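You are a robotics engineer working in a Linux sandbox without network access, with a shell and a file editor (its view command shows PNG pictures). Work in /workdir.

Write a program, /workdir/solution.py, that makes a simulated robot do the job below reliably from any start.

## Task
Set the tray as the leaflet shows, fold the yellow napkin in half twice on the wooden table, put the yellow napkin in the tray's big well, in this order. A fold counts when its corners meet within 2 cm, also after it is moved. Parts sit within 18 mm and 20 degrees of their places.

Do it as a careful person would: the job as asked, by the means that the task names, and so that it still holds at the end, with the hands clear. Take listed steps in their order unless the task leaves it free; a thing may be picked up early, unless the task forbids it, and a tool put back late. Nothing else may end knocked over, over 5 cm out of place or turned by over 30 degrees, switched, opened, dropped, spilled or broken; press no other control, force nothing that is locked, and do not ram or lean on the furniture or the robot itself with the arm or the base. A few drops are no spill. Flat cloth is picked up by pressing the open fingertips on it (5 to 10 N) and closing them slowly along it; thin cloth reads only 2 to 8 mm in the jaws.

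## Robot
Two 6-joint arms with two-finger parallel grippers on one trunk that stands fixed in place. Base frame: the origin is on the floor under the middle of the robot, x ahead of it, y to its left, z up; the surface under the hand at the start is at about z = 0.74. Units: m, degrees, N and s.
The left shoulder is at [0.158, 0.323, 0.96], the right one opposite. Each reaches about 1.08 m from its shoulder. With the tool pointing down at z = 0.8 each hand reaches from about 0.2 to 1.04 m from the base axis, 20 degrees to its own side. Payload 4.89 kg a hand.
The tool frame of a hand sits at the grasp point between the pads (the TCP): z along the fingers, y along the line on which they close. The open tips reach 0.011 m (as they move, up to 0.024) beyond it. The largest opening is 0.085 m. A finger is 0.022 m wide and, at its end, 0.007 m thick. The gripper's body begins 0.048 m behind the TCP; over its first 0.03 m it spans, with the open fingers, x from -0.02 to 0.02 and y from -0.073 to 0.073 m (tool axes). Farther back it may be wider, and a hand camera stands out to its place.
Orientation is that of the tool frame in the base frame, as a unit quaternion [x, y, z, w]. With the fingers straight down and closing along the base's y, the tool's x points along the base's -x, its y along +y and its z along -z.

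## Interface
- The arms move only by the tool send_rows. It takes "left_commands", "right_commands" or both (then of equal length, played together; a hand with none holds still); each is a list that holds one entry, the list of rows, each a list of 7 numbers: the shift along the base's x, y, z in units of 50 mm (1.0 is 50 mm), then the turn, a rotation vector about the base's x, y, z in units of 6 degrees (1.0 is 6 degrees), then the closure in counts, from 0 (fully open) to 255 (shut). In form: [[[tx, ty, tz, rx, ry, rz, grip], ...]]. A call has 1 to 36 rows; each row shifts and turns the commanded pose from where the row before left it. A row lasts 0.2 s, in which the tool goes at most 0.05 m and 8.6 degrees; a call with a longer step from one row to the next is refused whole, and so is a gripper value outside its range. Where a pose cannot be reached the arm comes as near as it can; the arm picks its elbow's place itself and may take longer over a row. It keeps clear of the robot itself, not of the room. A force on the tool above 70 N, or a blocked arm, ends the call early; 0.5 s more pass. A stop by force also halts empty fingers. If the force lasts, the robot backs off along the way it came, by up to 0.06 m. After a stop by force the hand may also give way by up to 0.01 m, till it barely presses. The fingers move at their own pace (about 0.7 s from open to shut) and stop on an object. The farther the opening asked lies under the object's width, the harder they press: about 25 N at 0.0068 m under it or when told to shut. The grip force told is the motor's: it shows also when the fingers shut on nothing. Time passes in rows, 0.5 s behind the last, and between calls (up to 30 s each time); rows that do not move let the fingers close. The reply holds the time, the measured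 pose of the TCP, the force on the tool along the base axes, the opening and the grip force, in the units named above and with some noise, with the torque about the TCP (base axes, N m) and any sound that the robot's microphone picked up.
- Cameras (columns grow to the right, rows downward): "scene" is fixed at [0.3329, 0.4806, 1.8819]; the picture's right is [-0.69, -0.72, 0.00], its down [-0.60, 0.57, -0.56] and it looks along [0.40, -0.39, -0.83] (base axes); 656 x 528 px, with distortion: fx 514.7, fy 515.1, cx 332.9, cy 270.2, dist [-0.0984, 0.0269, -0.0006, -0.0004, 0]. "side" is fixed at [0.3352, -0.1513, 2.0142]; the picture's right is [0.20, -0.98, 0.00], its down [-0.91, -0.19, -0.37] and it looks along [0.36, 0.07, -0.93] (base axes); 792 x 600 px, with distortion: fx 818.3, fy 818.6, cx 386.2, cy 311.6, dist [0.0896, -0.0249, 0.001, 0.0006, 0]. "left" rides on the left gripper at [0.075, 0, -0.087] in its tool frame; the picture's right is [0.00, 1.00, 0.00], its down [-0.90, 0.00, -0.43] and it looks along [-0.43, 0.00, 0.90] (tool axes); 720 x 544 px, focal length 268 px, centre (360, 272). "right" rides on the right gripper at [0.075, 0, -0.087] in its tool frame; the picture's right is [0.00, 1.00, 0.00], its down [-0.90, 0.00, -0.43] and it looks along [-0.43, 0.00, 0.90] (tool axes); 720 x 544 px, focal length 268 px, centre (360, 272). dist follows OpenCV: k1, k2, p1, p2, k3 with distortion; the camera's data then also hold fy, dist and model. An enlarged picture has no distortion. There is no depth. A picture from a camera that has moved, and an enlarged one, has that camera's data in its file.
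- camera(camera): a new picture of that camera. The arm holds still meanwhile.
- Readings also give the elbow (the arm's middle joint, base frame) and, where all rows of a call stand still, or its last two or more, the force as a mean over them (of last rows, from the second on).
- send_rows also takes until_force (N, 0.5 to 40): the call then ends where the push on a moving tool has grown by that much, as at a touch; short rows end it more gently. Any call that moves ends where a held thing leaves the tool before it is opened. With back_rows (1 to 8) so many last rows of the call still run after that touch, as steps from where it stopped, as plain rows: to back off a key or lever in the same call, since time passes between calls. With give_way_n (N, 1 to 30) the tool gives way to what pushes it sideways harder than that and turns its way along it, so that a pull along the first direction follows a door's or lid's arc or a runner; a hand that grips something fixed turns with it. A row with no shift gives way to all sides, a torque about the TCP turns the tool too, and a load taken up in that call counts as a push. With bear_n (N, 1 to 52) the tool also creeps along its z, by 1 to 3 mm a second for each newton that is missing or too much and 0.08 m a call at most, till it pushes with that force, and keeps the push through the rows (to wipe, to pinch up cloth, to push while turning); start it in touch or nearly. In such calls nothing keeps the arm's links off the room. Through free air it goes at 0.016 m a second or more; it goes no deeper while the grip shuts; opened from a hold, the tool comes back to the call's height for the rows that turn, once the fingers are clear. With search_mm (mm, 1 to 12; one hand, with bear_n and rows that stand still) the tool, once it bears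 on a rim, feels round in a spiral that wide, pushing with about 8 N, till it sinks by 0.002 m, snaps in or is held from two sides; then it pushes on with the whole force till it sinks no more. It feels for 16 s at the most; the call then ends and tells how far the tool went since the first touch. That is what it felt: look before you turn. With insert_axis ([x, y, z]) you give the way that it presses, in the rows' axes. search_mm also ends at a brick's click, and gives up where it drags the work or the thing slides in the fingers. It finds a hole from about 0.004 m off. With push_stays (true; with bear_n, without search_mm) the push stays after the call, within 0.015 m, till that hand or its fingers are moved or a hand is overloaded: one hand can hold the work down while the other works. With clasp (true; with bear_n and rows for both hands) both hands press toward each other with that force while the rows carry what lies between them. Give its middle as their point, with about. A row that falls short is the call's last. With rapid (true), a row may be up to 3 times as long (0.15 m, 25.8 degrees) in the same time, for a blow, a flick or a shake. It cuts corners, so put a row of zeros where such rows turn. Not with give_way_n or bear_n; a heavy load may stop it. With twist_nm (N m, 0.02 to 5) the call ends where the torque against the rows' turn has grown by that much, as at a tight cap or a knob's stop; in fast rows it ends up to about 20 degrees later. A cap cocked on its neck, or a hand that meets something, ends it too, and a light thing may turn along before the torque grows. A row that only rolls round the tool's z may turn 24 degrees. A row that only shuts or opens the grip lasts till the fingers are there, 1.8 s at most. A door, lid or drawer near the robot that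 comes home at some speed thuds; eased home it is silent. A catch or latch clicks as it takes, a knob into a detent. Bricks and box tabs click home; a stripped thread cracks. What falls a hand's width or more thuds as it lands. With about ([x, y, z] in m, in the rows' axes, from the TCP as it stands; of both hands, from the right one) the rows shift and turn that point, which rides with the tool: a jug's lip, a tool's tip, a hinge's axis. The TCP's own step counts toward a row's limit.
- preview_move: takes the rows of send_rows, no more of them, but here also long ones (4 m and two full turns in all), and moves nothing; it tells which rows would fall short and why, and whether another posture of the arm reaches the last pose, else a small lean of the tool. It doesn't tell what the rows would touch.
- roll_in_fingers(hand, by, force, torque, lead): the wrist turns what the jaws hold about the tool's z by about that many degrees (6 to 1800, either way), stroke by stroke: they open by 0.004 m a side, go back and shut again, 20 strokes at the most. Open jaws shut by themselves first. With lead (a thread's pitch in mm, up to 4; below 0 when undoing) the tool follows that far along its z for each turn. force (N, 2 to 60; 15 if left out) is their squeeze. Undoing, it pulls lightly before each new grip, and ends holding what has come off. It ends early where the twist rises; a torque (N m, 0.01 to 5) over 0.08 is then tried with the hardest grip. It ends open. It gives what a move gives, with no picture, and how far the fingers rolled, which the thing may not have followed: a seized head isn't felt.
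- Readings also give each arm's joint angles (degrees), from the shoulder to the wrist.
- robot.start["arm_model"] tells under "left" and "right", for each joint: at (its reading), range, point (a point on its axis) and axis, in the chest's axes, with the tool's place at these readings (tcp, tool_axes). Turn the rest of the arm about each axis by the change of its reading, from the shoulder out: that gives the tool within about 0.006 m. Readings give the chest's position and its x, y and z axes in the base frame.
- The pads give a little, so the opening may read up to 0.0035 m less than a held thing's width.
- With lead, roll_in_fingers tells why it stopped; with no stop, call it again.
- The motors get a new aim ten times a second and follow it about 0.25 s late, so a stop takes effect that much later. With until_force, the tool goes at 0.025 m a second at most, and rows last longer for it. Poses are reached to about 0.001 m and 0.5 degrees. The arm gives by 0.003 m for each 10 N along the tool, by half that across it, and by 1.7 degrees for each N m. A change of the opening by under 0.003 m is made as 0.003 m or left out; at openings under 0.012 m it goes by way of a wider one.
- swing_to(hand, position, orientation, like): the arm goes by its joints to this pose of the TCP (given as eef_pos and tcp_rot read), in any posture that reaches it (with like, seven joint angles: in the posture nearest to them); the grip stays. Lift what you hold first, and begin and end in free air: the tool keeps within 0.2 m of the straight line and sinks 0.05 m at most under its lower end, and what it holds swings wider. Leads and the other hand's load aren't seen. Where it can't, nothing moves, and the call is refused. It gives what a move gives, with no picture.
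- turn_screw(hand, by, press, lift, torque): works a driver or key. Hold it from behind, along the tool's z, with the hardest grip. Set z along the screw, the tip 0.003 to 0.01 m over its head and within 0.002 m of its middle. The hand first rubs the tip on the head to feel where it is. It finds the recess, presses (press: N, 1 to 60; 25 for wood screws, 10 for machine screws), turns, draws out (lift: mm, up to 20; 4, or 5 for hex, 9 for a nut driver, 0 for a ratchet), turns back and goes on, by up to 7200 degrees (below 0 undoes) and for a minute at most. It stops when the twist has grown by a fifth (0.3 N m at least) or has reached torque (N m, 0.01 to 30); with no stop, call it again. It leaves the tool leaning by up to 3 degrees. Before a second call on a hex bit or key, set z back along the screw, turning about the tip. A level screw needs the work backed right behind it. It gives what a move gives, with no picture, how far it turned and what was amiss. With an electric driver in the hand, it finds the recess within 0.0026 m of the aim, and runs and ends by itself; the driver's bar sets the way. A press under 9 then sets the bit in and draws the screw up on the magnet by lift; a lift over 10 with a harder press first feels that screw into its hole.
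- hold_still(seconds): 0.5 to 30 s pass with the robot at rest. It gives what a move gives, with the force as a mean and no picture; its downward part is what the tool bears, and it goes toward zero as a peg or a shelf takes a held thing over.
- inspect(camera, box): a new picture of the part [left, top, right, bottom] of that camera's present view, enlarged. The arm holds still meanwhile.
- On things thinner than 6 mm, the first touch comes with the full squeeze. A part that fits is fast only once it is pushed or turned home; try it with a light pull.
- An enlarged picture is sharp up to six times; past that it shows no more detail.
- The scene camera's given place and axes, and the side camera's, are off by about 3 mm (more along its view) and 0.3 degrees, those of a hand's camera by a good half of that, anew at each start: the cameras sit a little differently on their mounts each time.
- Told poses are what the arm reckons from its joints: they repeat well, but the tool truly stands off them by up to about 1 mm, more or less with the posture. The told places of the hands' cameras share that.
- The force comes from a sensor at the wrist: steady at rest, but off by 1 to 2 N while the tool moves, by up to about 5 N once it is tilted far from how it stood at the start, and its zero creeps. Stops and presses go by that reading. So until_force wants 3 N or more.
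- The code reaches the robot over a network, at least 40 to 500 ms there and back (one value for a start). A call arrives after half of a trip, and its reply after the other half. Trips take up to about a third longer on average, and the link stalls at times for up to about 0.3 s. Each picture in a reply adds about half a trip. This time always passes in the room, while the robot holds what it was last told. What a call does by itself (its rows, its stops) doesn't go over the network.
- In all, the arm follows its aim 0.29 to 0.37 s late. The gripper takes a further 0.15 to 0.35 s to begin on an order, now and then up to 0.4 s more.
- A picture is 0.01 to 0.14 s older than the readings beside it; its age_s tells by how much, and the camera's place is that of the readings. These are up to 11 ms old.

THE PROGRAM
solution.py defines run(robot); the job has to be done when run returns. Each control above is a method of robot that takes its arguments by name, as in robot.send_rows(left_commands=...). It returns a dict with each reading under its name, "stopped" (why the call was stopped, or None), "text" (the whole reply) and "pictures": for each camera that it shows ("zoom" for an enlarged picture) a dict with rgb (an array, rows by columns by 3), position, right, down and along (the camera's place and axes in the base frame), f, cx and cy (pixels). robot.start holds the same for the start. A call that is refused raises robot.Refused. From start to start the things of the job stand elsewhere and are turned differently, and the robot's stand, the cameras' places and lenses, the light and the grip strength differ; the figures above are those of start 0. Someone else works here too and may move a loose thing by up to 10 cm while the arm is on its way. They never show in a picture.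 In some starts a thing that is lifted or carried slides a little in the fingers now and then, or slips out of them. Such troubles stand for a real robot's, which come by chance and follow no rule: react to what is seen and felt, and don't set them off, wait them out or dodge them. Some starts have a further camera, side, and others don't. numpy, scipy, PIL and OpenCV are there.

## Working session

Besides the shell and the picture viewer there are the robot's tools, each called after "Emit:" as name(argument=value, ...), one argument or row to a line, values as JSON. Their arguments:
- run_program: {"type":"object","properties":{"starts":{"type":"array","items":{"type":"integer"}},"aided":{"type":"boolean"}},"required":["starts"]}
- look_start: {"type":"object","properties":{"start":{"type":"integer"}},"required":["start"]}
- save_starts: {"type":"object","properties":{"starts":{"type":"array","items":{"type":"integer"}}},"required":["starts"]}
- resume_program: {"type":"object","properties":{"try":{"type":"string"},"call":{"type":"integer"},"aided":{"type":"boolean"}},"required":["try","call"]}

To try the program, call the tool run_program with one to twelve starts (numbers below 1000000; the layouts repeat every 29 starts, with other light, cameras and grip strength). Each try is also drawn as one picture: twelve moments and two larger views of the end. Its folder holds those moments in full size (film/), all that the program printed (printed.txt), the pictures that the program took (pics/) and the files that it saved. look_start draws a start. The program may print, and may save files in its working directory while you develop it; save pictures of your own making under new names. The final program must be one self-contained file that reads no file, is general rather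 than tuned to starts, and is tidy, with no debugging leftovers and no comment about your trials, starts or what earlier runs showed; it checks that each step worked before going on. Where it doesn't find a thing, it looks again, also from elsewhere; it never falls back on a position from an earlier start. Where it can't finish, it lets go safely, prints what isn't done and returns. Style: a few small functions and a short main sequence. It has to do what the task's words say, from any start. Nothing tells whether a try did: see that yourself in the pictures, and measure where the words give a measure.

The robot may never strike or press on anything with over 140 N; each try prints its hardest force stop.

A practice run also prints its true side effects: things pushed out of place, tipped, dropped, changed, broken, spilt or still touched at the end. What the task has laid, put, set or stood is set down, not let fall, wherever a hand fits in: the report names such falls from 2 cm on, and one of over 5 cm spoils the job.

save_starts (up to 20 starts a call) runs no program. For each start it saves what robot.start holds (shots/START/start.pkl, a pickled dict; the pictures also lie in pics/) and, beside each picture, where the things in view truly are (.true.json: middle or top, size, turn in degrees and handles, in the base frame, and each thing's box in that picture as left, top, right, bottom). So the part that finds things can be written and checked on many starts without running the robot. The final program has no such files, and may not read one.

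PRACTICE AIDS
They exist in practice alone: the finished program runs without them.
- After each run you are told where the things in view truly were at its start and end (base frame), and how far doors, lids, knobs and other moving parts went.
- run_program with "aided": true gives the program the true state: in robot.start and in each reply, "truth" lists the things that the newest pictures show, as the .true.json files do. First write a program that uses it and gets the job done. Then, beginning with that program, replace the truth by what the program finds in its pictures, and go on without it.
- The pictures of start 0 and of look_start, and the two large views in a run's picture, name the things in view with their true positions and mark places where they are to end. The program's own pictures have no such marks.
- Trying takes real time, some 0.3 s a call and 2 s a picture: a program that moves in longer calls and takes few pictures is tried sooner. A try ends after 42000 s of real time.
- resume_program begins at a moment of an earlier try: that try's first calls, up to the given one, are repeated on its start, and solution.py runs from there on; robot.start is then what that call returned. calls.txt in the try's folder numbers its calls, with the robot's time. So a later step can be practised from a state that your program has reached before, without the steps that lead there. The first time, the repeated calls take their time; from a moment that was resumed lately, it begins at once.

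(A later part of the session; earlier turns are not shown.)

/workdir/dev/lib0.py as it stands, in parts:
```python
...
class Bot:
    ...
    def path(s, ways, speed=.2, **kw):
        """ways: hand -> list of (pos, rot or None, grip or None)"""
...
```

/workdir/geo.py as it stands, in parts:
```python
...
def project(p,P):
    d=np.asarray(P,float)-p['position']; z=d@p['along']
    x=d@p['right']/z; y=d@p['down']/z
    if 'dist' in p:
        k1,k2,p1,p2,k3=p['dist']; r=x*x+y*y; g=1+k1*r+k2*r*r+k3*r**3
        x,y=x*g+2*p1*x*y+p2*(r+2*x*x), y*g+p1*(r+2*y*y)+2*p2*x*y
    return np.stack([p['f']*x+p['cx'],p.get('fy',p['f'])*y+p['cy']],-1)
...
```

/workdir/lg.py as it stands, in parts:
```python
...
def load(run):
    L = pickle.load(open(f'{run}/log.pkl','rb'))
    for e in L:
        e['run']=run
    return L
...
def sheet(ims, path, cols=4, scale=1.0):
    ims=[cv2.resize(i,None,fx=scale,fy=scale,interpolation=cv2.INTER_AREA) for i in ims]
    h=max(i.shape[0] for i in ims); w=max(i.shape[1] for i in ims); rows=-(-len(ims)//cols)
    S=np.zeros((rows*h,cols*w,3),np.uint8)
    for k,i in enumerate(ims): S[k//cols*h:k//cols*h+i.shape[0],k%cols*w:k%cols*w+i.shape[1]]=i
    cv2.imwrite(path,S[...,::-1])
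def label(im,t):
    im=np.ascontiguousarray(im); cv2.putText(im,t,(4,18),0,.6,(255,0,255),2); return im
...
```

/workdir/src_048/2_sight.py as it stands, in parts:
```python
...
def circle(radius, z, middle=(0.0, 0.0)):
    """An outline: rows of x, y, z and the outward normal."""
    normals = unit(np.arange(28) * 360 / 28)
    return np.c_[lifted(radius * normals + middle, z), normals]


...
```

Emit:
save_starts(
  starts=[400,401,402,403,404,405,406,407,408,409,410,411,412,413,414,415,416,417,418,419],
)

```text
shots/400: start.pkl, pics/000_scene.true.json, pics/000_right.true.json, pics/000_left.true.json, pics/000_side.true.json
shots/401: start.pkl, pics/000_scene.true.json, pics/000_right.true.json, pics/000_left.true.json, pics/000_side.true.json
shots/402: start.pkl, pics/000_scene.true.json, pics/000_right.true.json, pics/000_left.true.json, pics/000_side.true.json
shots/403: start.pkl, pics/000_scene.true.json, pics/000_right.true.json, pics/000_left.true.json, pics/000_side.true.json
shots/404: start.pkl, pics/000_scene.true.json, pics/000_right.true.json, pics/000_left.true.json, pics/000_side.true.json
shots/405: start.pkl, pics/000_scene.true.json, pics/000_right.true.json, pics/000_left.true.json, pics/000_side.true.json
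shots/406: start.pkl, pics/000_scene.true.json, pics/000_right.true.json, pics/000_left.true.json, pics/000_side.true.json
shots/407: start.pkl, pics/000_scene.true.json, pics/000_right.true.json, pics/000_left.true.json, pics/000_side.true.json
shots/408: start.pkl, pics/000_scene.true.json, pics/000_right.true.json, pics/000_left.true.json, pics/000_side.true.json
shots/409: start.pkl, pics/000_scene.true.json, pics/000_right.true.json, pics/000_left.true.json, pics/000_side.true.json
shots/410: start.pkl, pics/000_scene.true.json, pics/000_right.true.json, pics/000_left.true.json, pics/000_side.true.json
shots/411: start.pkl, pics/000_scene.true.json, pics/000_right.true.json, pics/000_left.true.json, pics/000_side.true.json
shots/412: start.pkl, pics/000_scene.true.json, pics/000_right.true.json, pics/000_left.true.json, pics/000_side.true.json
shots/413: start.pkl, pics/000_scene.true.json, pics/000_right.true.json, pics/000_left.true.json, pics/000_side.true.json
shots/414: start.pkl, pics/000_scene.true.json, pics/000_right.true.json, pics/000_left.true.json, pics/000_side.true.json
shots/415: start.pkl, pics/000_scene.true.json, pics/000_right.true.json, pics/000_left.true.json, pics/000_side.true.json
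shots/416: start.pkl, pics/000_scene.true.json, pics/000_right.true.json, pics/000_left.true.json, pics/000_side.true.json
shots/417: start.pkl, pics/000_scene.true.json, pics/000_right.true.json, pics/000_left.true.json, pics/000_side.true.json
shots/418: start.pkl, pics/000_scene.true.json, pics/000_right.true.json, pics/000_left.true.json, pics/000_side.true.json
shots/419: start.pkl, pics/000_scene.true.json, pics/000_right.true.json, pics/000_left.true.json, pics/000_side.true.json
```

```bash
cd /workdir && ls shots/0 shots/0/pics; cat shots/0/pics/000_left.true.json | head -c 1500; echo; cat runs/048_start28/pics/009_left.json
```

```text
shots/0:
pics
start.pkl

shots/0/pics:
000_left.json
000_left.png
000_left.true.json
000_right.json
000_right.png
000_right.true.json
000_scene.json
000_scene.png
000_scene.true.json
000_side.json
000_side.png
000_side.true.json
{"time_s": 0.0, "things": [{"name": "small saucer", "centre": [0.862, 0.045, 0.745], "size": [0.06, 0.06, 0.009], "yaw": 106.0, "tilt": 0, "foot_top_z": [0.74, 0.749]}, {"name": "small pudding glass", "centre": [0.929, 0.396, 0.774], "size": [0.056, 0.056, 0.068], "yaw": 19.0, "tilt": 0, "foot_top_z": [0.74, 0.808], "box": [251, 458, 280, 482]}, {"name": "crumb pot", "centre": [0.743, 0.264, 0.757], "size": [0.054, 0.054, 0.035], "yaw": -49.0, "tilt": 0, "foot_top_z": [0.74, 0.775]}, {"name": "spoon rest", "centre": [0.832, 0.219, 0.746], "size": [0.056, 0.036, 0.013], "yaw": -71.0, "tilt": 0, "foot_top_z": [0.74, 0.753]}, {"name": "crumb pot lid", "centre": [0.679, 0.119, 0.753], "size": [0.054, 0.054, 0.026], "yaw": -175.0, "tilt": 0, "foot_top_z": [0.74, 0.766], "box": [61, 365, 98, 390]}, {"name": "red sundae spoon", "centre": [0.897, 0.249, 0.746], "size": [0.141, 0.028, 0.012], "yaw": -88.0, "tilt":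 0, "foot_top_z": [0.74, 0.752]}, {"name": "yellow napkin", "centre": [0.794, -0.132, 0.757], "corners": [[0.737, -0.022, 0.742], [0.667, -0.151, 0.76], [0.75, -0.274, 0.741], [0.89, -0.097, 0.768]], "top_z": 0.8, "own_corners": [[0.835, -0.115, 0.741], [0.862, -0.163, 0.75], [0.75, -0.274, 0.741], [0.737, -0.022, 0.742]], "lies_open": 0.34, "box": [0, 393, 33, 470]}, {"name": "wooden table", "top": [0.898, -0.095, 0.74], "size": [1.17, 0.575], "yaw": -90.0}, {"name": "tray's big well", "top": [0.753, -0.42, 0.745], "size": [0.208, 0.204], "yaw": -90.0}, {"name": "serving tra
{"position": [0.6953, 0.0074, 1.1595], "right": [0.0012, 1.0, 0.0], "down": [0.9026, -0.001, 0.4305], "along": [0.4304, -0.0005, -0.9026], "f": 267.7, "cx": 360.0, "cy": 272.0, "age_s": 0.033}
```

```bash
cd /workdir && cat > cc.py <<'E'
import numpy as np, cv2, json, glob, geo, lg, sys
def logs(rgb):
    log=np.log(cv2.GaussianBlur(rgb.astype(np.float32),(0,0),0.7)+4)
    return np.stack([log[...,0]-log[...,1],log[...,1]-log[...,2],log[...,1]],-1)
def tablepts(things):
    t=[t for t in things if t['name']=='wooden table'][0]
    a=np.radians(t['yaw']); u=np.array([np.cos(a),np.sin(a),0]); v=np.array([-np.sin(a),np.cos(a),0])
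    g=np.stack(np.meshgrid(np.linspace(-.56,.56,113),np.linspace(-.27,.1,38)),-1).reshape(-1,2)
    return np.array(t['top'])+g[:,:1]*u+g[:,1:]*v
def sample(p,P):
    ok=(P-p['position'])@p['along']>0.05
    uv=geo.project(p,P[ok]); h,w=p['rgb'].shape[:2]
    uv=uv[(uv>=0).all(1)&(uv[:,0]<w-1)&(uv[:,1]<h-1)].round().astype(int)
    return logs(p['rgb'])[uv[:,1],uv[:,0]]
if __name__=='__main__':
  for s in sorted(int(d.split('/')[-1]) for d in glob.glob('shots/*')):
    out=f'{s:4d}'
    for cam in ('left','right','scene'):
        p=geo.load(f'shots/{s}/pics/000_{cam}.png'); th=json.load(open(f'shots/{s}/pics/000_scene.true.json'))['things']
        c=sample(p,tablepts(th)); c=c[c[:,2]>4.2]
        L=logs(p['rgb'])
        out+=f' | {cam[0]} n={len(c):4d} '+(' '.join(f'{x:5.2f}' for x in np.median(c,0)) if len(c) else ' '*17)
        if cam!='scene':
            g=L[500:540,300:420].reshape(-1,3); out+=' g '+' '.join(f'{x:5.2f}' for x in np.median(g,0))
    print(out)
E
python cc.py
python - <<'E'
import cv2,lg,geo
ims=[lg.label(geo.load(f'/workdir/shots/{s}/pics/000_{c}.png')['rgb'],f'{s} {c}') for s in range(400,410) for c in ('left','right')]
lg.sheet(ims,'/workdir/pics/a.png',5,0.45)
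E
```

```text
   0 | l n= 947  0.15  0.28  5.12 g -0.06 -0.05  4.08 | r n=3190  0.23  0.34  4.95 g  0.10  0.10  3.79 | s n=4266  0.23  0.31  4.82
   1 | l n=3532  0.18  0.26  5.19 g  0.05  0.02  4.26 | r n=3457  0.18  0.26  4.93 g  0.05  0.04  3.99 | s n=3991  0.18  0.25  4.79
   2 | l n=3247  0.28  0.32  4.83 g  0.14  0.07  3.86 | r n=3359  0.20  0.27  4.91 g  0.07  0.03  4.03 | s n=4158  0.24  0.31  4.69
   3 | l n= 531  0.19  0.27  5.10 g  0.00 -0.01  4.08 | r n=3256  0.21  0.31  5.00 g  0.10  0.08  3.67 | s n=4252  0.22  0.31  4.99
   4 | l n=3085  0.23  0.31  5.02 g  0.11  0.07  3.95 | r n=3161  0.23  0.32  5.01 g  0.13  0.11  4.06 | s n=4201  0.21  0.31  4.88
   5 | l n=3036  0.21  0.34  5.04 g  0.12  0.12  3.31 | r n=3299  0.21  0.32  5.01 g  0.12  0.13  3.72 | s n=4210  0.21  0.35  4.96
   6 | l n=3320  0.17  0.31  5.08 g  0.03  0.05  3.59 | r n=3382  0.18  0.29  4.95 g  0.07  0.07  3.36 | s n=3189  0.20  0.31  4.58
   7 | l n=3254  0.22  0.26  4.97 g  0.08  0.01  3.90 | r n=2835  0.21  0.23  4.98 g  0.10  0.03  3.95 | s n=4211  0.15  0.22  4.79
   8 | l n=2867  0.19  0.33  5.14 g  0.05  0.08  4.15 | r n=2706  0.24  0.34  5.01 g  0.14  0.14  4.14 | s n=4214  0.21  0.35  4.76
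   9 | l n=3100  0.28  0.40  5.06 g  0.15  0.10  3.48 | r n=3061  0.21  0.35  4.95 g  0.07  0.08  3.74 | s n=4167  0.20  0.38  4.86
  10 | l n=3161  0.21  0.31  4.88 g  0.09  0.07  3.91 | r n=2754  0.19  0.28  4.92 g  0.10  0.09  3.84 | s n=3933  0.16  0.27  4.65
  11 | l n=2932  0.20  0.25  4.92 g  0.07  0.01  4.06 | r n=3316  0.15  0.21  4.85 g  0.05  0.00  4.13 | s n=3900  0.19  0.24  4.51
  12 | l n=2246  0.21  0.32  4.93 g  0.10  0.07  3.78 | r n=3134  0.16  0.27  4.97 g  0.04  0.05  3.79 | s n=3913  0.22  0.31  4.70
  13 | l n=2797  0.21  0.30  4.87 g  0.04  0.03  3.78 | r n=2983  0.17  0.26  4.95 g  0.03  0.01  4.15 | s n=3934  0.23  0.29  4.56
  14 | l n=2880  0.21  0.34  4.93 g  0.07  0.08  4.12 | r n=2933  0.25  0.32  4.94 g  0.15  0.11  4.18 | s n=4108  0.23  0.34  4.72
  15 | l n=3231  0.20  0.29  4.94 g  0.04  0.01  3.73 | r n=3128  0.21  0.30  4.92 g  0.07  0.05  3.89 | s n=3794  0.26  0.34  4.73
  16 | l n=3053  0.20  0.31  5.06 g  0.07  0.05  3.87 | r n=2922  0.18  0.30  5.01 g  0.09  0.12  3.77 | s n=3885  0.19  0.31  4.80
  17 | l n=2792  0.15  0.26  5.05 g  0.00 -0.01  3.97 | r n=2693  0.23  0.28  5.10 g  0.12  0.06  3.87 | s n=4185  0.22  0.29  4.81
  18 | l n=1902  0.23  0.33  5.08 g  0.12  0.09  3.85 | r n=2853  0.18  0.30  5.15 g  0.07  0.07  3.81 | s n=4183  0.21  0.33  4.83
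  19 | l n= 453  0.20  0.31  5.30 g  0.03  0.02  4.13 | r n=3266  0.18  0.29  5.23 g  0.06  0.06  3.77 | s n=4051  0.27  0.35  4.80
 400 | l n=3117  0.22  0.35  5.14 g  0.07  0.08  4.01 | r n=3387  0.21  0.34  5.03 g  0.08  0.12  4.08 | s n=4029  0.23  0.36  4.82
 401 | l n=3018  0.21  0.28  4.97 g  0.05 -0.00  3.73 | r n=2522  0.16  0.26  4.98 g  0.03  0.02  3.57 | s n=3570  0.22  0.30  4.59
 402 | l n=2925  0.21  0.32  4.91 g  0.08  0.06  3.52 | r n=3046  0.18  0.31  5.03 g  0.07  0.10  3.78 | s n=4137  0.19  0.31  4.82
 403 | l n=3139  0.20  0.36  4.92 g  0.03  0.07  3.72 | r n=3195  0.18  0.33  4.99 g  0.04  0.08  3.83 | s n=3877  0.20  0.36  4.62
 404 | l n=2924  0.18  0.33  4.95 g  0.02  0.04  3.81 | r n=3413  0.24  0.35  4.97 g  0.09  0.09  4.11 | s n=4131  0.22  0.35  4.74
 405 | l n=2981  0.17  0.30  5.11 g  0.05  0.05  3.65 | r n=2962  0.14  0.28  5.10 g  0.03  0.07  3.88 | s n=4256  0.20  0.33  5.08
 406 | l n=1936  0.21  0.30  5.09 g  0.07  0.03  4.08 | r n=2812  0.17  0.27  5.14 g  0.06  0.06  3.96 | s n=4126  0.21  0.31  4.72
 407 | l n=2327  0.15  0.25  4.77 g -0.01 -0.03  3.76 | r n=3091  0.20  0.30  4.87 g  0.07  0.05  3.83 | s n=4003  0.23  0.31  4.68
 408 | l n=2689  0.21  0.35  5.04 g  0.05  0.06  3.77 | r n=2870  0.19  0.31  4.95 g  0.05  0.06  3.93 | s n=4099  0.24  0.33  4.67
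 409 | l n= 539  0.17  0.32  4.81 g  0.03  0.07  3.71 | r n=3283  0.17  0.33  4.81 g  0.08  0.11  3.40 | s n=4104  0.25  0.36  4.60
 410 | l n=3132  0.21  0.31  4.85 g  0.07  0.05  3.94 | r n=3381  0.24  0.34  4.90 g  0.11  0.11  3.95 | s n=3496  0.21  0.32  4.54
 411 | l n=3245  0.19  0.33  4.88 g  0.02  0.03  3.71 | r n=3119  0.23  0.31  4.92 g  0.08  0.06  3.77 | s n=4223  0.19  0.30  4.83
 412 | l n=3020  0.23  0.31  4.82 g  0.11  0.06  3.73 | r n=3404  0.25  0.30  4.81 g  0.13  0.07  3.87 | s n=3809  0.28  0.34  4.57
 413 | l n=2904  0.17  0.29  5.04 g  0.05  0.06  3.88 | r n=3116  0.24  0.35  4.98 g  0.13  0.13  4.16 | s n=4154  0.25  0.35  4.83
 414 | l n=3025  0.18  0.31  5.18 g  0.02  0.03  4.00 | r n=2863  0.21  0.34  5.05 g  0.05  0.06  4.02 | s n=4067  0.26  0.35  4.76
 415 | l n=2413  0.24  0.37  4.92 g  0.06  0.04  3.43 | r n=3374  0.18  0.33  4.89 g  0.02  0.04  3.49 | s n=3775  0.20  0.33  4.69
 416 | l n=1094  0.19  0.31  5.03 g -0.01 -0.01  3.93 | r n=3197  0.21  0.30  4.86 g  0.07  0.06  3.53 | s n=4256  0.25  0.36  4.75
 417 | l n=3079  0.15  0.26  4.87 g  0.02  0.00  3.80 | r n=3159  0.18  0.27  4.65 g  0.06  0.05  3.78 | s n=3835  0.18  0.27  4.56
 418 | l n= 541  0.17  0.32  4.93 g -0.00  0.04  3.68 | r n=3273  0.23  0.28  5.08 g  0.13  0.05  3.67 | s n=4193  0.21  0.33  4.80
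 419 | l n=2575  0.21  0.33  4.98 g  0.09  0.09  3.97 | r n=3480  0.19  0.30  5.08 g  0.07  0.08  4.29 | s n=4231  0.21  0.33  4.91
```

View /workdir/pics/a.png

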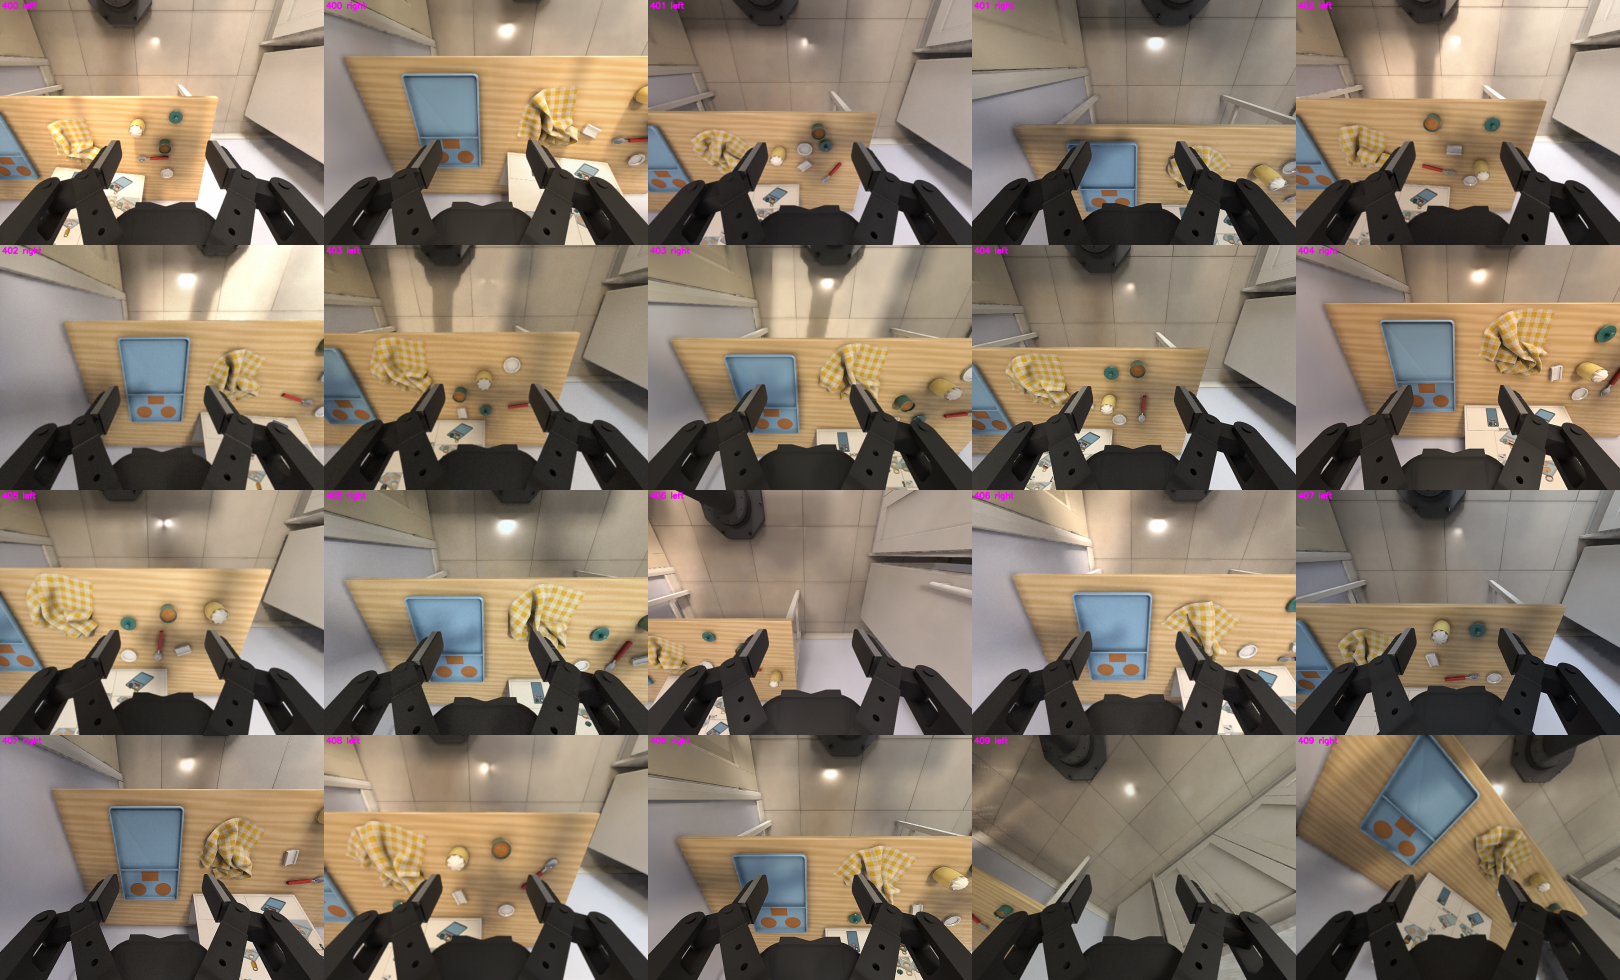

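```bash
cd /workdir && cat > cc2.py <<'E'
from cc import *
import matplotlib
E
python -c "import matplotlib" ; cat > cc2.py <<'E'
from cc import *
def hist(L):
    m=L[...,2]>4.2
    H=np.histogram2d(L[m][:,1],L[m][:,0],bins=(200,200),range=((-.3,.9),(-.3,.6)))[0]
    H=np.log1p(H); H=(255*H/H.max()).astype(np.uint8)[::-1]
    return cv2.resize(cv2.applyColorMap(H,cv2.COLORMAP_JET)[...,::-1],(544,544),interpolation=0)
ims=[]
for r,fs in (('048_start28',['005_right','009_left']),('048_start310',['005_right','009_left']),('048_start27',['005_right','009_left'])):
    for f in fs:
        p=geo.load(f'runs/{r}/pics/{f}.png'); L=logs(p['rgb']); g=np.median(L[500:540,300:420].reshape(-1,3),0)
        h=np.ascontiguousarray(hist(L)); 
        for c,col in ((g,(255,255,255)),((.23,.36),(255,0,255))): cv2.circle(h,(int((c[0]+.3)/.9*544),int(544-(c[1]+.3)/1.2*544)),6,col,2)
        ims.append(np.hstack([lg.label(p['rgb'],r+f),h])); print(r,f,g.round(2))
lg.sheet(ims,'pics/a.png',2,0.65)
E
python cc2.py
```

```text
048_start28 005_right [ 0.05 -0.01  4.01]
048_start28 009_left [-0.05 -0.05  4.25]
048_start310 005_right [0.14 0.14 3.73]
048_start310 009_left [0.24 0.19 3.52]
048_start27 005_right [0.09 0.12 3.69]Traceback (most recent call last):
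  File "<string>", line 1, in <module>
    import matplotlib
ModuleNotFoundError: No module named 'matplotlib'
Traceback (most recent call last):
  File "/workdir/cc2.py", line 10, in <module>
    p=geo.load(f'runs/{r}/pics/{f}.png'); L=logs(p['rgb']); g=np.median(L[500:540,300:420].reshape(-1,3),0)
  File "/workdir/geo.py", line 3, in load
    p={k:(np.array(v) if isinstance(v,list) else v) for k,v in json.load(open(f.replace('.png','.json'))).items()}
                                                                         ~~~~^^^^^^^^^^^^^^^^^^^^^^^^^^^
FileNotFoundError: [Errno 2] No such file or directory: 'runs/048_start27/pics/009_left.json'
```

View /workdir/pics/a.png

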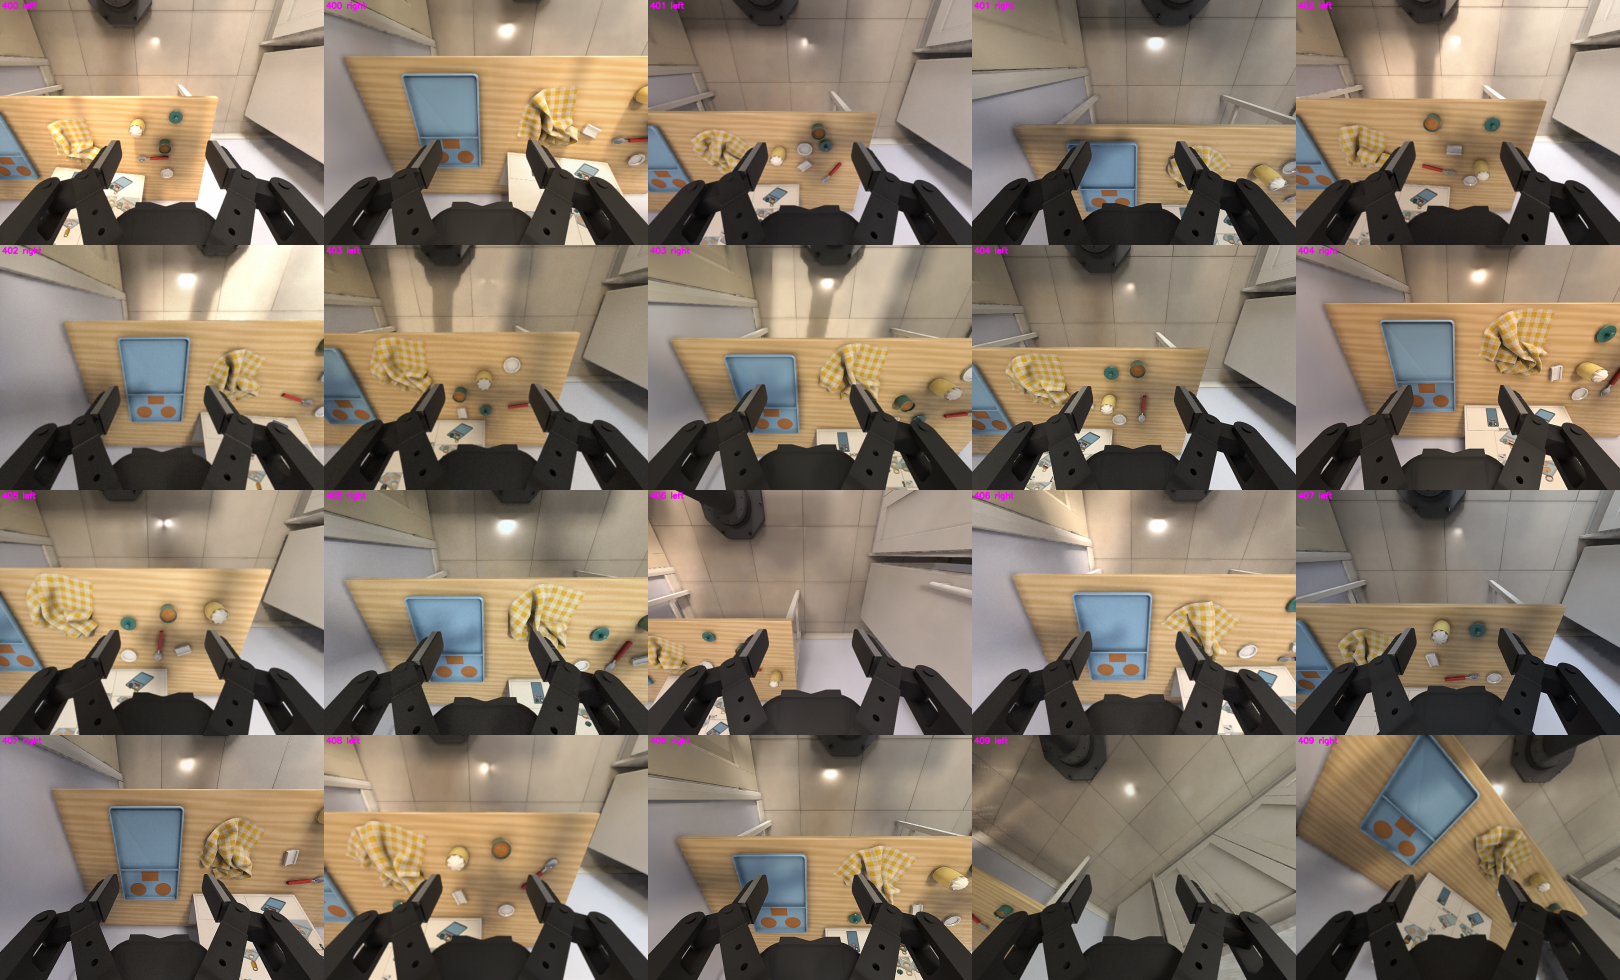

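```bash
cd /workdir && sed -i "s/,('048_start27',\['005_right','009_left'\]))/)/" cc2.py && python cc2.py
```

```text
048_start28 005_right [ 0.05 -0.01  4.01]
048_start28 009_left [-0.05 -0.05  4.25]
048_start310 005_right [0.14 0.14 3.73]
048_start310 009_left [0.24 0.19 3.52]
```

View /workdir/pics/a.png

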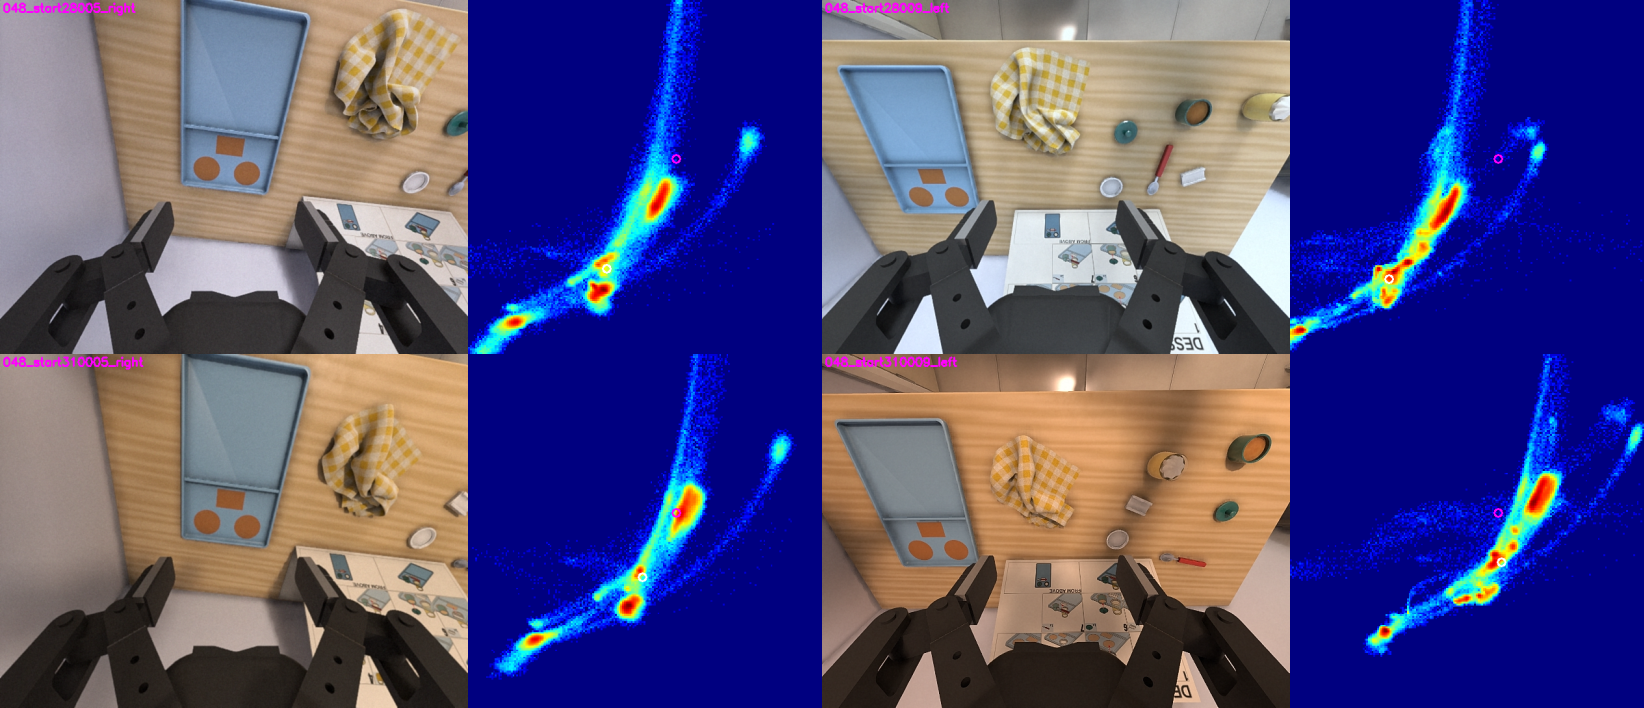

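```bash
cd /workdir && cat > cc3.py <<'E'
from cc import *
import os,pickle
def shift(L,wood,spreads,floor=4.2):
    red,yellow,light=L[::2,::2].reshape(-1,3).T; wood=np.array(wood); n=0
    for spread in spreads:
        like=(np.hypot(1.5*(red-wood[0]),yellow-wood[1])<spread)&(light>floor); n=like.sum()
        if n>125: wood=np.median([red[like],yellow[like],light[like]],axis=1)
    return wood,n
def pics():
    for r in sorted(glob.glob('runs/0[234]*')):
        if int(r[5:8]) not in (26,32,37,41,42,48): continue
        if os.path.exists(r+'/log.pkl'):
            L=[e for e in lg.load(r) if e.get('pic')]
            for k,e in enumerate(L):
                if k%3==0: yield r,k,lg.pic(e)
        else:
            for k,f in enumerate(sorted(glob.glob(r+'/pics/*t.png'))):
                if k%3==0 or k<8: yield r,f[-14:],geo.load(f)
if __name__=='__main__':
    R=[]
    for r,k,p in pics():
        L=logs(p['rgb']); g=np.median(L[500:540,300:420].reshape(-1,3),0)
        old,no=shift(L,[.23,.36,5],(0.12,0.08,0.06,0.05,0.05))
        new,nn=shift(L,g+[.13,.25,1.1],(0.1,0.08,0.06,0.05,0.05),g[2]+0.3)
        R.append((r,k,g,old,no,new,nn))
    pickle.dump(R,open('cc3.pkl','wb'))
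E
time python cc3.py; python - <<'E'
import pickle,numpy as np
R=pickle.load(open('/workdir/cc3.pkl','rb')); print(len(R))
off=np.array([x[5]-x[2] for x in R]); print(np.percentile(off,[0,1,5,50,95,99,100],axis=0).round(3))
d=np.array([x[5]-x[3] for x in R]); print(np.percentile(abs(d),[50,90,99,100],axis=0).round(3))
for x,dd in zip(R,d):
    if abs(dd[:2]).max()>0.03: print(x[0],x[1],x[2].round(2),x[3].round(2),x[4],x[5].round(2),x[6])
import collections
by=collections.defaultdict(list)
for x,o in zip(R,off): by[x[0]].append(o)
for r,o in by.items(): print(r[5:],np.percentile(np.array(o)[:,:2],[0,50,100],axis=0).T.round(2).tolist())
E
```

```text
1179
[[0.022 0.109 0.515]
 [0.032 0.127 0.785]
 [0.043 0.145 0.943]
 [0.108 0.23  1.31 ]
 [0.157 0.294 1.731]
 [0.185 0.323 1.905]
 [0.205 0.355 2.139]]
[[1.000e-03 1.000e-03 1.000e-03]
 [9.000e-03 2.000e-02 3.900e-02]
 [1.530e-01 2.190e-01 6.710e-01]
 [2.360e-01 3.630e-01 1.138e+00]]
runs/026_start0 21 [0.23 0.26 3.43] [0.23 0.33 5.01] 37732 [0.39 0.6  3.94] 327
runs/026_start1 75 [0.11 0.04 3.04] [0.22 0.35 4.52] 2919 [0.2  0.31 4.76] 2940
runs/026_start11 81 [ 0.06 -0.01  3.16] [0.22 0.32 4.25] 1668 [0.15 0.17 4.79] 3243
runs/026_start12 48 [0.08 0.04 3.08] [0.19 0.35 4.3 ] 2448 [0.18 0.29 4.57] 2408
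runs/026_start12 57 [0.17 0.17 3.52] [0.2  0.29 5.05] 22351 [0.3  0.42 4.62] 9
runs/026_start12 60 [0.14 0.12 3.41] [0.16 0.28 5.02] 16906 [0.27 0.37 4.51] 6
runs/026_start16 27 [0.15 0.2  3.59] [0.18 0.29 5.21] 41824 [0.28 0.45 4.69] 3
runs/026_start16 39 [0.22 0.25 3.48] [0.21 0.33 5.07] 43995 [0.35 0.5  4.58] 0
runs/026_start16 66 [0.18 0.18 3.43] [0.21 0.31 4.87] 33760 [0.31 0.43 4.53] 8
runs/026_start18 24 [0.15 0.2  3.65] [0.16 0.28 5.23] 43223 [0.28 0.45 4.75] 22
runs/026_start18 33 [0.18 0.24 3.63] [0.17 0.28 5.21] 38738 [0.31 0.49 4.73] 0
runs/026_start18 36 [0.17 0.22 3.55] [0.18 0.3  5.18] 38739 [0.3  0.47 4.65] 1
runs/026_start3 21 [0.2  0.25 3.37] [0.2  0.29 5.04] 45191 [0.33 0.5  4.47] 10
runs/026_start3 24 [0.17 0.16 3.49] [0.18 0.28 5.17] 29643 [0.2  0.31 5.12] 21661
runs/026_start4 27 [0.22 0.21 3.35] [0.23 0.31 4.96] 28656 [0.35 0.46 4.45] 23
runs/026_start4 33 [0.23 0.25 3.35] [0.23 0.31 4.97] 51579 [0.36 0.5  4.45] 2
runs/026_start4 78 [0.16 0.11 3.45] [0.22 0.27 5.15] 3542 [0.29 0.42 4.77] 3335
runs/026_start5 6 [0.23 0.3  3.29] [0.22 0.37 4.88] 31307 [0.42 0.66 4.54] 4181
runs/026_start5 21 [0.24 0.35 3.29] [0.21 0.33 5.04] 39661 [0.45 0.65 3.9 ] 545
runs/026_start5 30 [0.21 0.22 3.27] [0.22 0.34 5.09] 31439 [0.23 0.37 5.05] 20029
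runs/026_start5 48 [0.24 0.29 3.31] [0.22 0.34 4.98] 49392 [0.37 0.54 4.41] 2
runs/026_start5 54 [0.27 0.32 3.22] [0.22 0.33 5.09] 40444 [0.4  0.57 4.32] 0
runs/026_start5 60 [0.19 0.26 3.4 ] [0.22 0.35 5.  ] 29458 [0.32 0.51 4.5 ] 1
runs/026_start5 63 [0.19 0.25 3.45] [0.22 0.35 5.02] 28659 [0.32 0.5  4.55] 2
runs/026_start5 69 [0.19 0.21 3.33] [0.22 0.35 4.8 ] 36128 [0.32 0.46 4.43] 6
runs/026_start6 6 [0.18 0.19 3.41] [0.18 0.33 5.07] 42690 [0.31 0.44 4.51] 1
runs/026_start6 27 [0.23 0.27 3.12] [0.19 0.29 5.08] 45100 [0.39 0.58 4.18] 377
runs/026_start6 33 [0.21 0.23 3.22] [0.18 0.28 5.1 ] 47706 [0.34 0.48 4.32] 4
runs/026_start6 42 [0.18 0.2  2.97] [0.19 0.29 5.04] 27579 [0.22 0.37 4.73] 864
runs/026_start6 84 [0.16 0.22 3.21] [0.18 0.31 4.56] 30866 [0.29 0.47 4.31] 8
runs/026_start6 93 [0.18 0.21 2.99] [0.19 0.3  5.09] 35261 [0.31 0.46 4.09] 5
runs/026_start9 6 [0.27 0.28 3.59] [0.29 0.41 5.18] 39181 [0.4  0.53 4.69] 2
runs/026_start9 51 [0.34 0.46 3.12] [0.28 0.35 4.45] 29690 [0.47 0.71 4.22] 0
runs/026_start9 69 [0.14 0.14 3.21] [0.21 0.35 5.04] 3331 [0.23 0.4  4.71] 2983
runs/026_start9 75 [0.25 0.26 3.52] [0.28 0.36 4.87] 15543 [0.38 0.51 4.62] 9
runs/026_start9 78 [0.28 0.3  3.32] [0.28 0.37 4.67] 26191 [0.41 0.55 4.42] 3
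runs/032_start0 21 [0.22 0.27 3.44] [0.23 0.33 5.02] 39676 [0.35 0.52 4.54] 24
runs/032_start0 75 [0.16 0.11 3.11] [0.23 0.31 4.96] 3314 [0.27 0.43 4.6 ] 3690
runs/032_start18 21 [0.16 0.21 3.59] [0.16 0.28 5.17] 42371 [0.29 0.46 4.69] 18
runs/032_start18 30 [0.18 0.24 3.66] [0.17 0.27 5.24] 39269 [0.31 0.49 4.76] 1
runs/032_start3 21 [0.21 0.26 3.37] [0.2  0.29 5.05] 44941 [0.34 0.51 4.47] 2
runs/032_start3 24 [0.17 0.17 3.48] [0.18 0.28 5.17] 29861 [0.2  0.31 5.12] 20779
runs/032_start5 6 [0.23 0.3  3.29] [0.22 0.37 4.88] 31628 [0.42 0.65 4.54] 4330
runs/032_start5 21 [0.24 0.32 3.49] [0.21 0.33 5.17] 42207 [0.43 0.63 4.16] 590
runs/032_start5 39 [0.22 0.25 3.2 ] [0.22 0.33 5.07] 36317 [0.35 0.5  4.3 ] 3
runs/032_start5 42 [0.2  0.25 3.29] [0.22 0.35 4.99] 42608 [0.33 0.5  4.39] 10
runs/032_start5 48 [0.26 0.32 3.21] [0.22 0.33 5.08] 36496 [0.39 0.57 4.31] 0
runs/032_start5 69 [0.18 0.24 3.26] [0.22 0.34 5.  ] 17769 [0.31 0.49 4.36] 12
runs/032_start5 72 [0.22 0.27 3.21] [0.23 0.35 4.39] 27255 [0.35 0.52 4.31] 13
runs/032_start6 6 [0.18 0.19 3.41] [0.18 0.32 5.07] 42709 [0.31 0.44 4.51] 0
runs/032_start6 21 [0.14 0.21 3.27] [0.18 0.29 5.16] 29848 [0.19 0.33 5.09] 21081
runs/032_start6 24 [0.18 0.26 3.08] [0.19 0.29 5.08] 41823 [0.31 0.51 4.18] 26
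runs/032_start6 30 [0.18 0.24 3.14] [0.19 0.28 5.05] 42945 [0.31 0.49 4.24] 8
runs/032_start6 36 [0.17 0.2  3.47] [0.17 0.31 5.16] 47325 [0.3  0.45 4.57] 1
runs/032_start8 45 [0.21 0.29 3.47] [0.24 0.36 5.05] 28107 [0.34 0.54 4.57] 5
runs/037_start10 6 [0.18 0.2  3.64] [0.22 0.3  4.8 ] 47026 [0.31 0.45 4.74] 0
runs/037_start14 21 [0.22 0.21 3.6 ] [0.24 0.33 5.03] 33152 [0.35 0.46 4.7 ] 15
runs/037_start14 27 [0.22 0.24 3.52] [0.24 0.32 5.12] 27362 [0.35 0.49 4.62] 3
runs/037_start14 33 [0.2  0.21 3.59] [0.23 0.32 5.02] 26641 [0.33 0.46 4.69] 2
runs/037_start14 66 [0.19 0.1  3.45] [0.23 0.29 5.11] 3463 [0.3  0.41 4.79] 3293
runs/037_start15 6 [0.22 0.24 3.31] [0.23 0.33 4.9 ] 19595 [0.35 0.49 4.41] 0
runs/037_start7 24 [0.23 0.14 3.48] [0.23 0.26 5.01] 40205 [0.36 0.39 4.58] 0
runs/041_start13 51 [0.2  0.27 3.52] [0.2  0.3  5.18] 42971 [0.33 0.52 4.62] 0
runs/041_start14 21 [0.23 0.21 3.6 ] [0.24 0.33 5.03] 33041 [0.36 0.46 4.7 ] 8
runs/041_start14 27 [0.22 0.24 3.52] [0.24 0.32 5.12] 27027 [0.35 0.49 4.62] 4
runs/041_start14 33 [0.21 0.22 3.56] [0.23 0.32 5.  ] 26999 [0.34 0.47 4.66] 2
runs/041_start14 66 [0.18 0.11 3.42] [0.23 0.29 5.08] 3428 [0.29 0.41 4.77] 3316
runs/041_start16 27 [0.16 0.19 3.58] [0.18 0.29 5.2 ] 41521 [0.29 0.44 4.68] 4
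runs/041_start17 6 [0.2  0.22 3.63] [0.23 0.28 5.18] 17580 [0.24 0.35 5.1 ] 10547
runs/041_start17 21 [0.21 0.19 3.63] [0.22 0.27 5.1 ] 29345 [0.34 0.44 4.73] 16
runs/042_start21 /018_right.png [0.18 0.27 3.54] [0.22 0.37 4.85] 33616 [0.23 0.4  4.83] 27621
runs/042_start22 s/088_left.png [0.16 0.21 3.6 ] [0.2  0.33 5.04] 40344 [0.29 0.46 4.7 ] 0
runs/042_start22 s/218_left.png [0.23 0.31 3.3 ] [0.2 0.3 4.6] 41718 [0.36 0.56 4.4 ] 0
runs/042_start22 s/331_left.png [0.17 0.22 3.35] [0.2  0.32 4.7 ] 35866 [0.3  0.47 4.45] 1
runs/042_start23 s/014_left.png [0.22 0.22 3.64] [0.22 0.3  5.24] 31761 [0.35 0.47 4.74] 0
runs/042_start23 s/016_left.png [0.24 0.26 3.58] [0.22 0.3  5.21] 36834 [0.37 0.51 4.68] 0
runs/042_start23 /038_right.png [0.18 0.21 3.77] [0.18 0.33 5.34] 20837 [0.22 0.35 4.98] 11359
runs/042_start23 /129_right.png [0.21 0.26 3.89] [0.18 0.35 5.37] 21135 [0.34 0.51 4.99] 0
runs/042_start23 /150_right.png [0.21 0.28 3.55] [0.2  0.3  4.96] 25323 [0.34 0.53 4.65] 3
runs/042_start23 s/171_left.png [0.21 0.18 3.53] [0.22 0.28 5.09] 44461 [0.3  0.42 4.15] 76
runs/042_start23 /194_right.png [0.17 0.19 3.76] [0.21 0.3  5.28] 17661 [0.3  0.44 4.86] 3
runs/042_start23 /362_right.png [0.19 0.24 3.6 ] [0.21 0.33 5.22] 15649 [0.32 0.49 4.7 ] 2
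runs/042_start24 s/000_left.png [0.06 0.03 3.62] [0.26 0.38 5.03] 12770 [0.15 0.18 4.96] 11072
runs/042_start24 s/129_left.png [0.24 0.27 3.48] [0.26 0.38 5.06] 42028 [0.37 0.52 4.58] 1
runs/042_start24 s/343_left.png [0.23 0.24 3.12] [0.25 0.35 4.58] 21086 [0.36 0.49 4.22] 7
runs/048_start25 s/000_left.png [ 0.01 -0.01  4.43] [0.21 0.31 5.27] 4746 [0.1  0.11 5.12] 20788
runs/048_start25 /130_right.png [0.14 0.18 3.66] [0.15 0.26 5.23] 41171 [0.27 0.43 4.76] 0
runs/048_start25 s/172_left.png [0.19 0.21 3.55] [0.21 0.3  5.22] 38950 [0.22 0.33 5.17] 29761
runs/048_start28 s/000_left.png [-0.06 -0.07  4.12] [0.23 0.36 5.  ] 8 [0.09 0.18 5.15] 15309
runs/048_start28 s/009_left.png [-0.05 -0.05  4.25] [0.23 0.36 5.  ] 12 [0.1  0.19 5.12] 25053
runs/048_start28 s/011_left.png [-0.06 -0.06  4.13] [0.23 0.36 5.  ] 6 [0.1  0.19 5.05] 22395
runs/048_start28 s/019_left.png [-0.01 -0.01  3.61] [0.23 0.36 5.  ] 1 [0.1  0.19 5.01] 23945
runs/048_start310 s/000_left.png [0.19 0.15 3.72] [0.26 0.25 4.88] 18544 [0.33 0.41 5.06] 11485
runs/048_start310 s/009_left.png [0.24 0.19 3.52] [0.26 0.25 4.71] 4433 [0.33 0.41 4.97] 26516
runs/048_start310 s/019_left.png [0.31 0.32 3.28] [0.33 0.4  5.01] 23197 [0.44 0.57 4.38] 28
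026_start0 [[0.06, 0.13, 0.19], [0.15, 0.25, 0.33]]
026_start1 [[0.04, 0.1, 0.15], [0.15, 0.23, 0.32]]
026_start11 [[0.03, 0.11, 0.15], [0.15, 0.23, 0.31]]
026_start12 [[0.05, 0.11, 0.14], [0.15, 0.22, 0.32]]
026_start16 [[0.05, 0.09, 0.14], [0.13, 0.21, 0.3]]
026_start18 [[0.02, 0.11, 0.13], [0.12, 0.22, 0.25]]
026_start2 [[0.04, 0.11, 0.14], [0.15, 0.24, 0.27]]
026_start3 [[0.03, 0.13, 0.17], [0.14, 0.24, 0.3]]
026_start4 [[0.05, 0.09, 0.13], [0.14, 0.21, 0.31]]
026_start5 [[0.02, 0.07, 0.21], [0.14, 0.21, 0.36]]
026_start6 [[0.03, 0.09, 0.15], [0.13, 0.21, 0.31]]
026_start9 [[0.03, 0.1, 0.14], [0.14, 0.25, 0.31]]
032_start0 [[0.06, 0.11, 0.19], [0.15, 0.24, 0.33]]
032_start18 [[0.03, 0.11, 0.13], [0.14, 0.22, 0.32]]
032_start2 [[0.04, 0.11, 0.16], [0.12, 0.25, 0.31]]
032_start3 [[0.03, 0.09, 0.15], [0.14, 0.24, 0.3]]
032_start5 [[0.03, 0.08, 0.2], [0.14, 0.22, 0.35]]
032_start6 [[0.03, 0.09, 0.19], [0.12, 0.24, 0.3]]
032_start7 [[0.08, 0.12, 0.13], [0.18, 0.22, 0.25]]
032_start8 [[0.04, 0.11, 0.15], [0.11, 0.23, 0.29]]
037_start10 [[0.04, 0.1, 0.13], [0.15, 0.22, 0.3]]
037_start11 [[0.03, 0.12, 0.15], [0.14, 0.23, 0.32]]
037_start14 [[0.05, 0.11, 0.14], [0.12, 0.23, 0.31]]
037_start15 [[0.03, 0.12, 0.17], [0.17, 0.26, 0.31]]
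037_start17 [[0.06, 0.11, 0.15], [0.15, 0.23, 0.28]]
037_start7 [[0.05, 0.12, 0.14], [0.15, 0.25, 0.27]]
041_start13 [[0.04, 0.12, 0.19], [0.17, 0.25, 0.3]]
041_start14 [[0.05, 0.11, 0.13], [0.14, 0.23, 0.31]]
041_start16 [[0.04, 0.09, 0.15], [0.13, 0.21, 0.3]]
041_start17 [[0.04, 0.11, 0.15], [0.13, 0.23, 0.32]]
041_start19 [[0.03, 0.12, 0.16], [0.13, 0.25, 0.29]]
041_start2 [[0.04, 0.11, 0.15], [0.13, 0.23, 0.29]]
042_start20 [[0.03, 0.09, 0.14], [0.12, 0.2, 0.25]]
042_start21 [[0.05, 0.12, 0.16], [0.13, 0.24, 0.29]]
042_start22 [[0.03, 0.1, 0.15], [0.12, 0.23, 0.31]]
042_start23 [[0.04, 0.09, 0.13], [0.13, 0.21, 0.25]]
042_start24 [[0.05, 0.13, 0.18], [0.15, 0.27, 0.34]]
048_start25 [[0.03, 0.13, 0.17], [0.12, 0.25, 0.29]]
048_start26 [[0.04, 0.13, 0.16], [0.13, 0.26, 0.31]]
048_start27 [[0.04, 0.13, 0.18], [0.13, 0.25, 0.32]]
048_start28 [[0.11, 0.13, 0.16], [0.2, 0.22, 0.25]]
048_start310 [[0.09, 0.11, 0.13], [0.21, 0.23, 0.25]]
real	0m46.138s
user	0m34.599s
sys	0m1.464s
```

Emit:
save_starts(
  starts=[420,421,422,423,424,425,426,427,428,429,430,431,432,433,434,435,436,437,438,439],
)

```text
shots/420: start.pkl, pics/000_scene.true.json, pics/000_right.true.json, pics/000_left.true.json, pics/000_side.true.json
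shots/421: start.pkl, pics/000_scene.true.json, pics/000_right.true.json, pics/000_left.true.json, pics/000_side.true.json
shots/422: start.pkl, pics/000_scene.true.json, pics/000_right.true.json, pics/000_left.true.json, pics/000_side.true.json
shots/423: start.pkl, pics/000_scene.true.json, pics/000_right.true.json, pics/000_left.true.json, pics/000_side.true.json
shots/424: start.pkl, pics/000_scene.true.json, pics/000_right.true.json, pics/000_left.true.json, pics/000_side.true.json
shots/425: start.pkl, pics/000_scene.true.json, pics/000_right.true.json, pics/000_left.true.json, pics/000_side.true.json
shots/426: start.pkl, pics/000_scene.true.json, pics/000_right.true.json, pics/000_left.true.json, pics/000_side.true.json
shots/427: start.pkl, pics/000_scene.true.json, pics/000_right.true.json, pics/000_left.true.json, pics/000_side.true.json
shots/428: start.pkl, pics/000_scene.true.json, pics/000_right.true.json, pics/000_left.true.json, pics/000_side.true.json
shots/429: start.pkl, pics/000_scene.true.json, pics/000_right.true.json, pics/000_left.true.json, pics/000_side.true.json
shots/430: start.pkl, pics/000_scene.true.json, pics/000_right.true.json, pics/000_left.true.json, pics/000_side.true.json
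shots/431: start.pkl, pics/000_scene.true.json, pics/000_right.true.json, pics/000_left.true.json, pics/000_side.true.json
shots/432: start.pkl, pics/000_scene.true.json, pics/000_right.true.json, pics/000_left.true.json, pics/000_side.true.json
shots/433: start.pkl, pics/000_scene.true.json, pics/000_right.true.json, pics/000_left.true.json, pics/000_side.true.json
shots/434: start.pkl, pics/000_scene.true.json, pics/000_right.true.json, pics/000_left.true.json, pics/000_side.true.json
shots/435: start.pkl, pics/000_scene.true.json, pics/000_right.true.json, pics/000_left.true.json, pics/000_side.true.json
shots/436: start.pkl, pics/000_scene.true.json, pics/000_right.true.json, pics/000_left.true.json, pics/000_side.true.json
shots/437: start.pkl, pics/000_scene.true.json, pics/000_right.true.json, pics/000_left.true.json, pics/000_side.true.json
shots/438: start.pkl, pics/000_scene.true.json, pics/000_right.true.json, pics/000_left.true.json, pics/000_side.true.json
shots/439: start.pkl, pics/000_scene.true.json, pics/000_right.true.json, pics/000_left.true.json, pics/000_side.true.json
```

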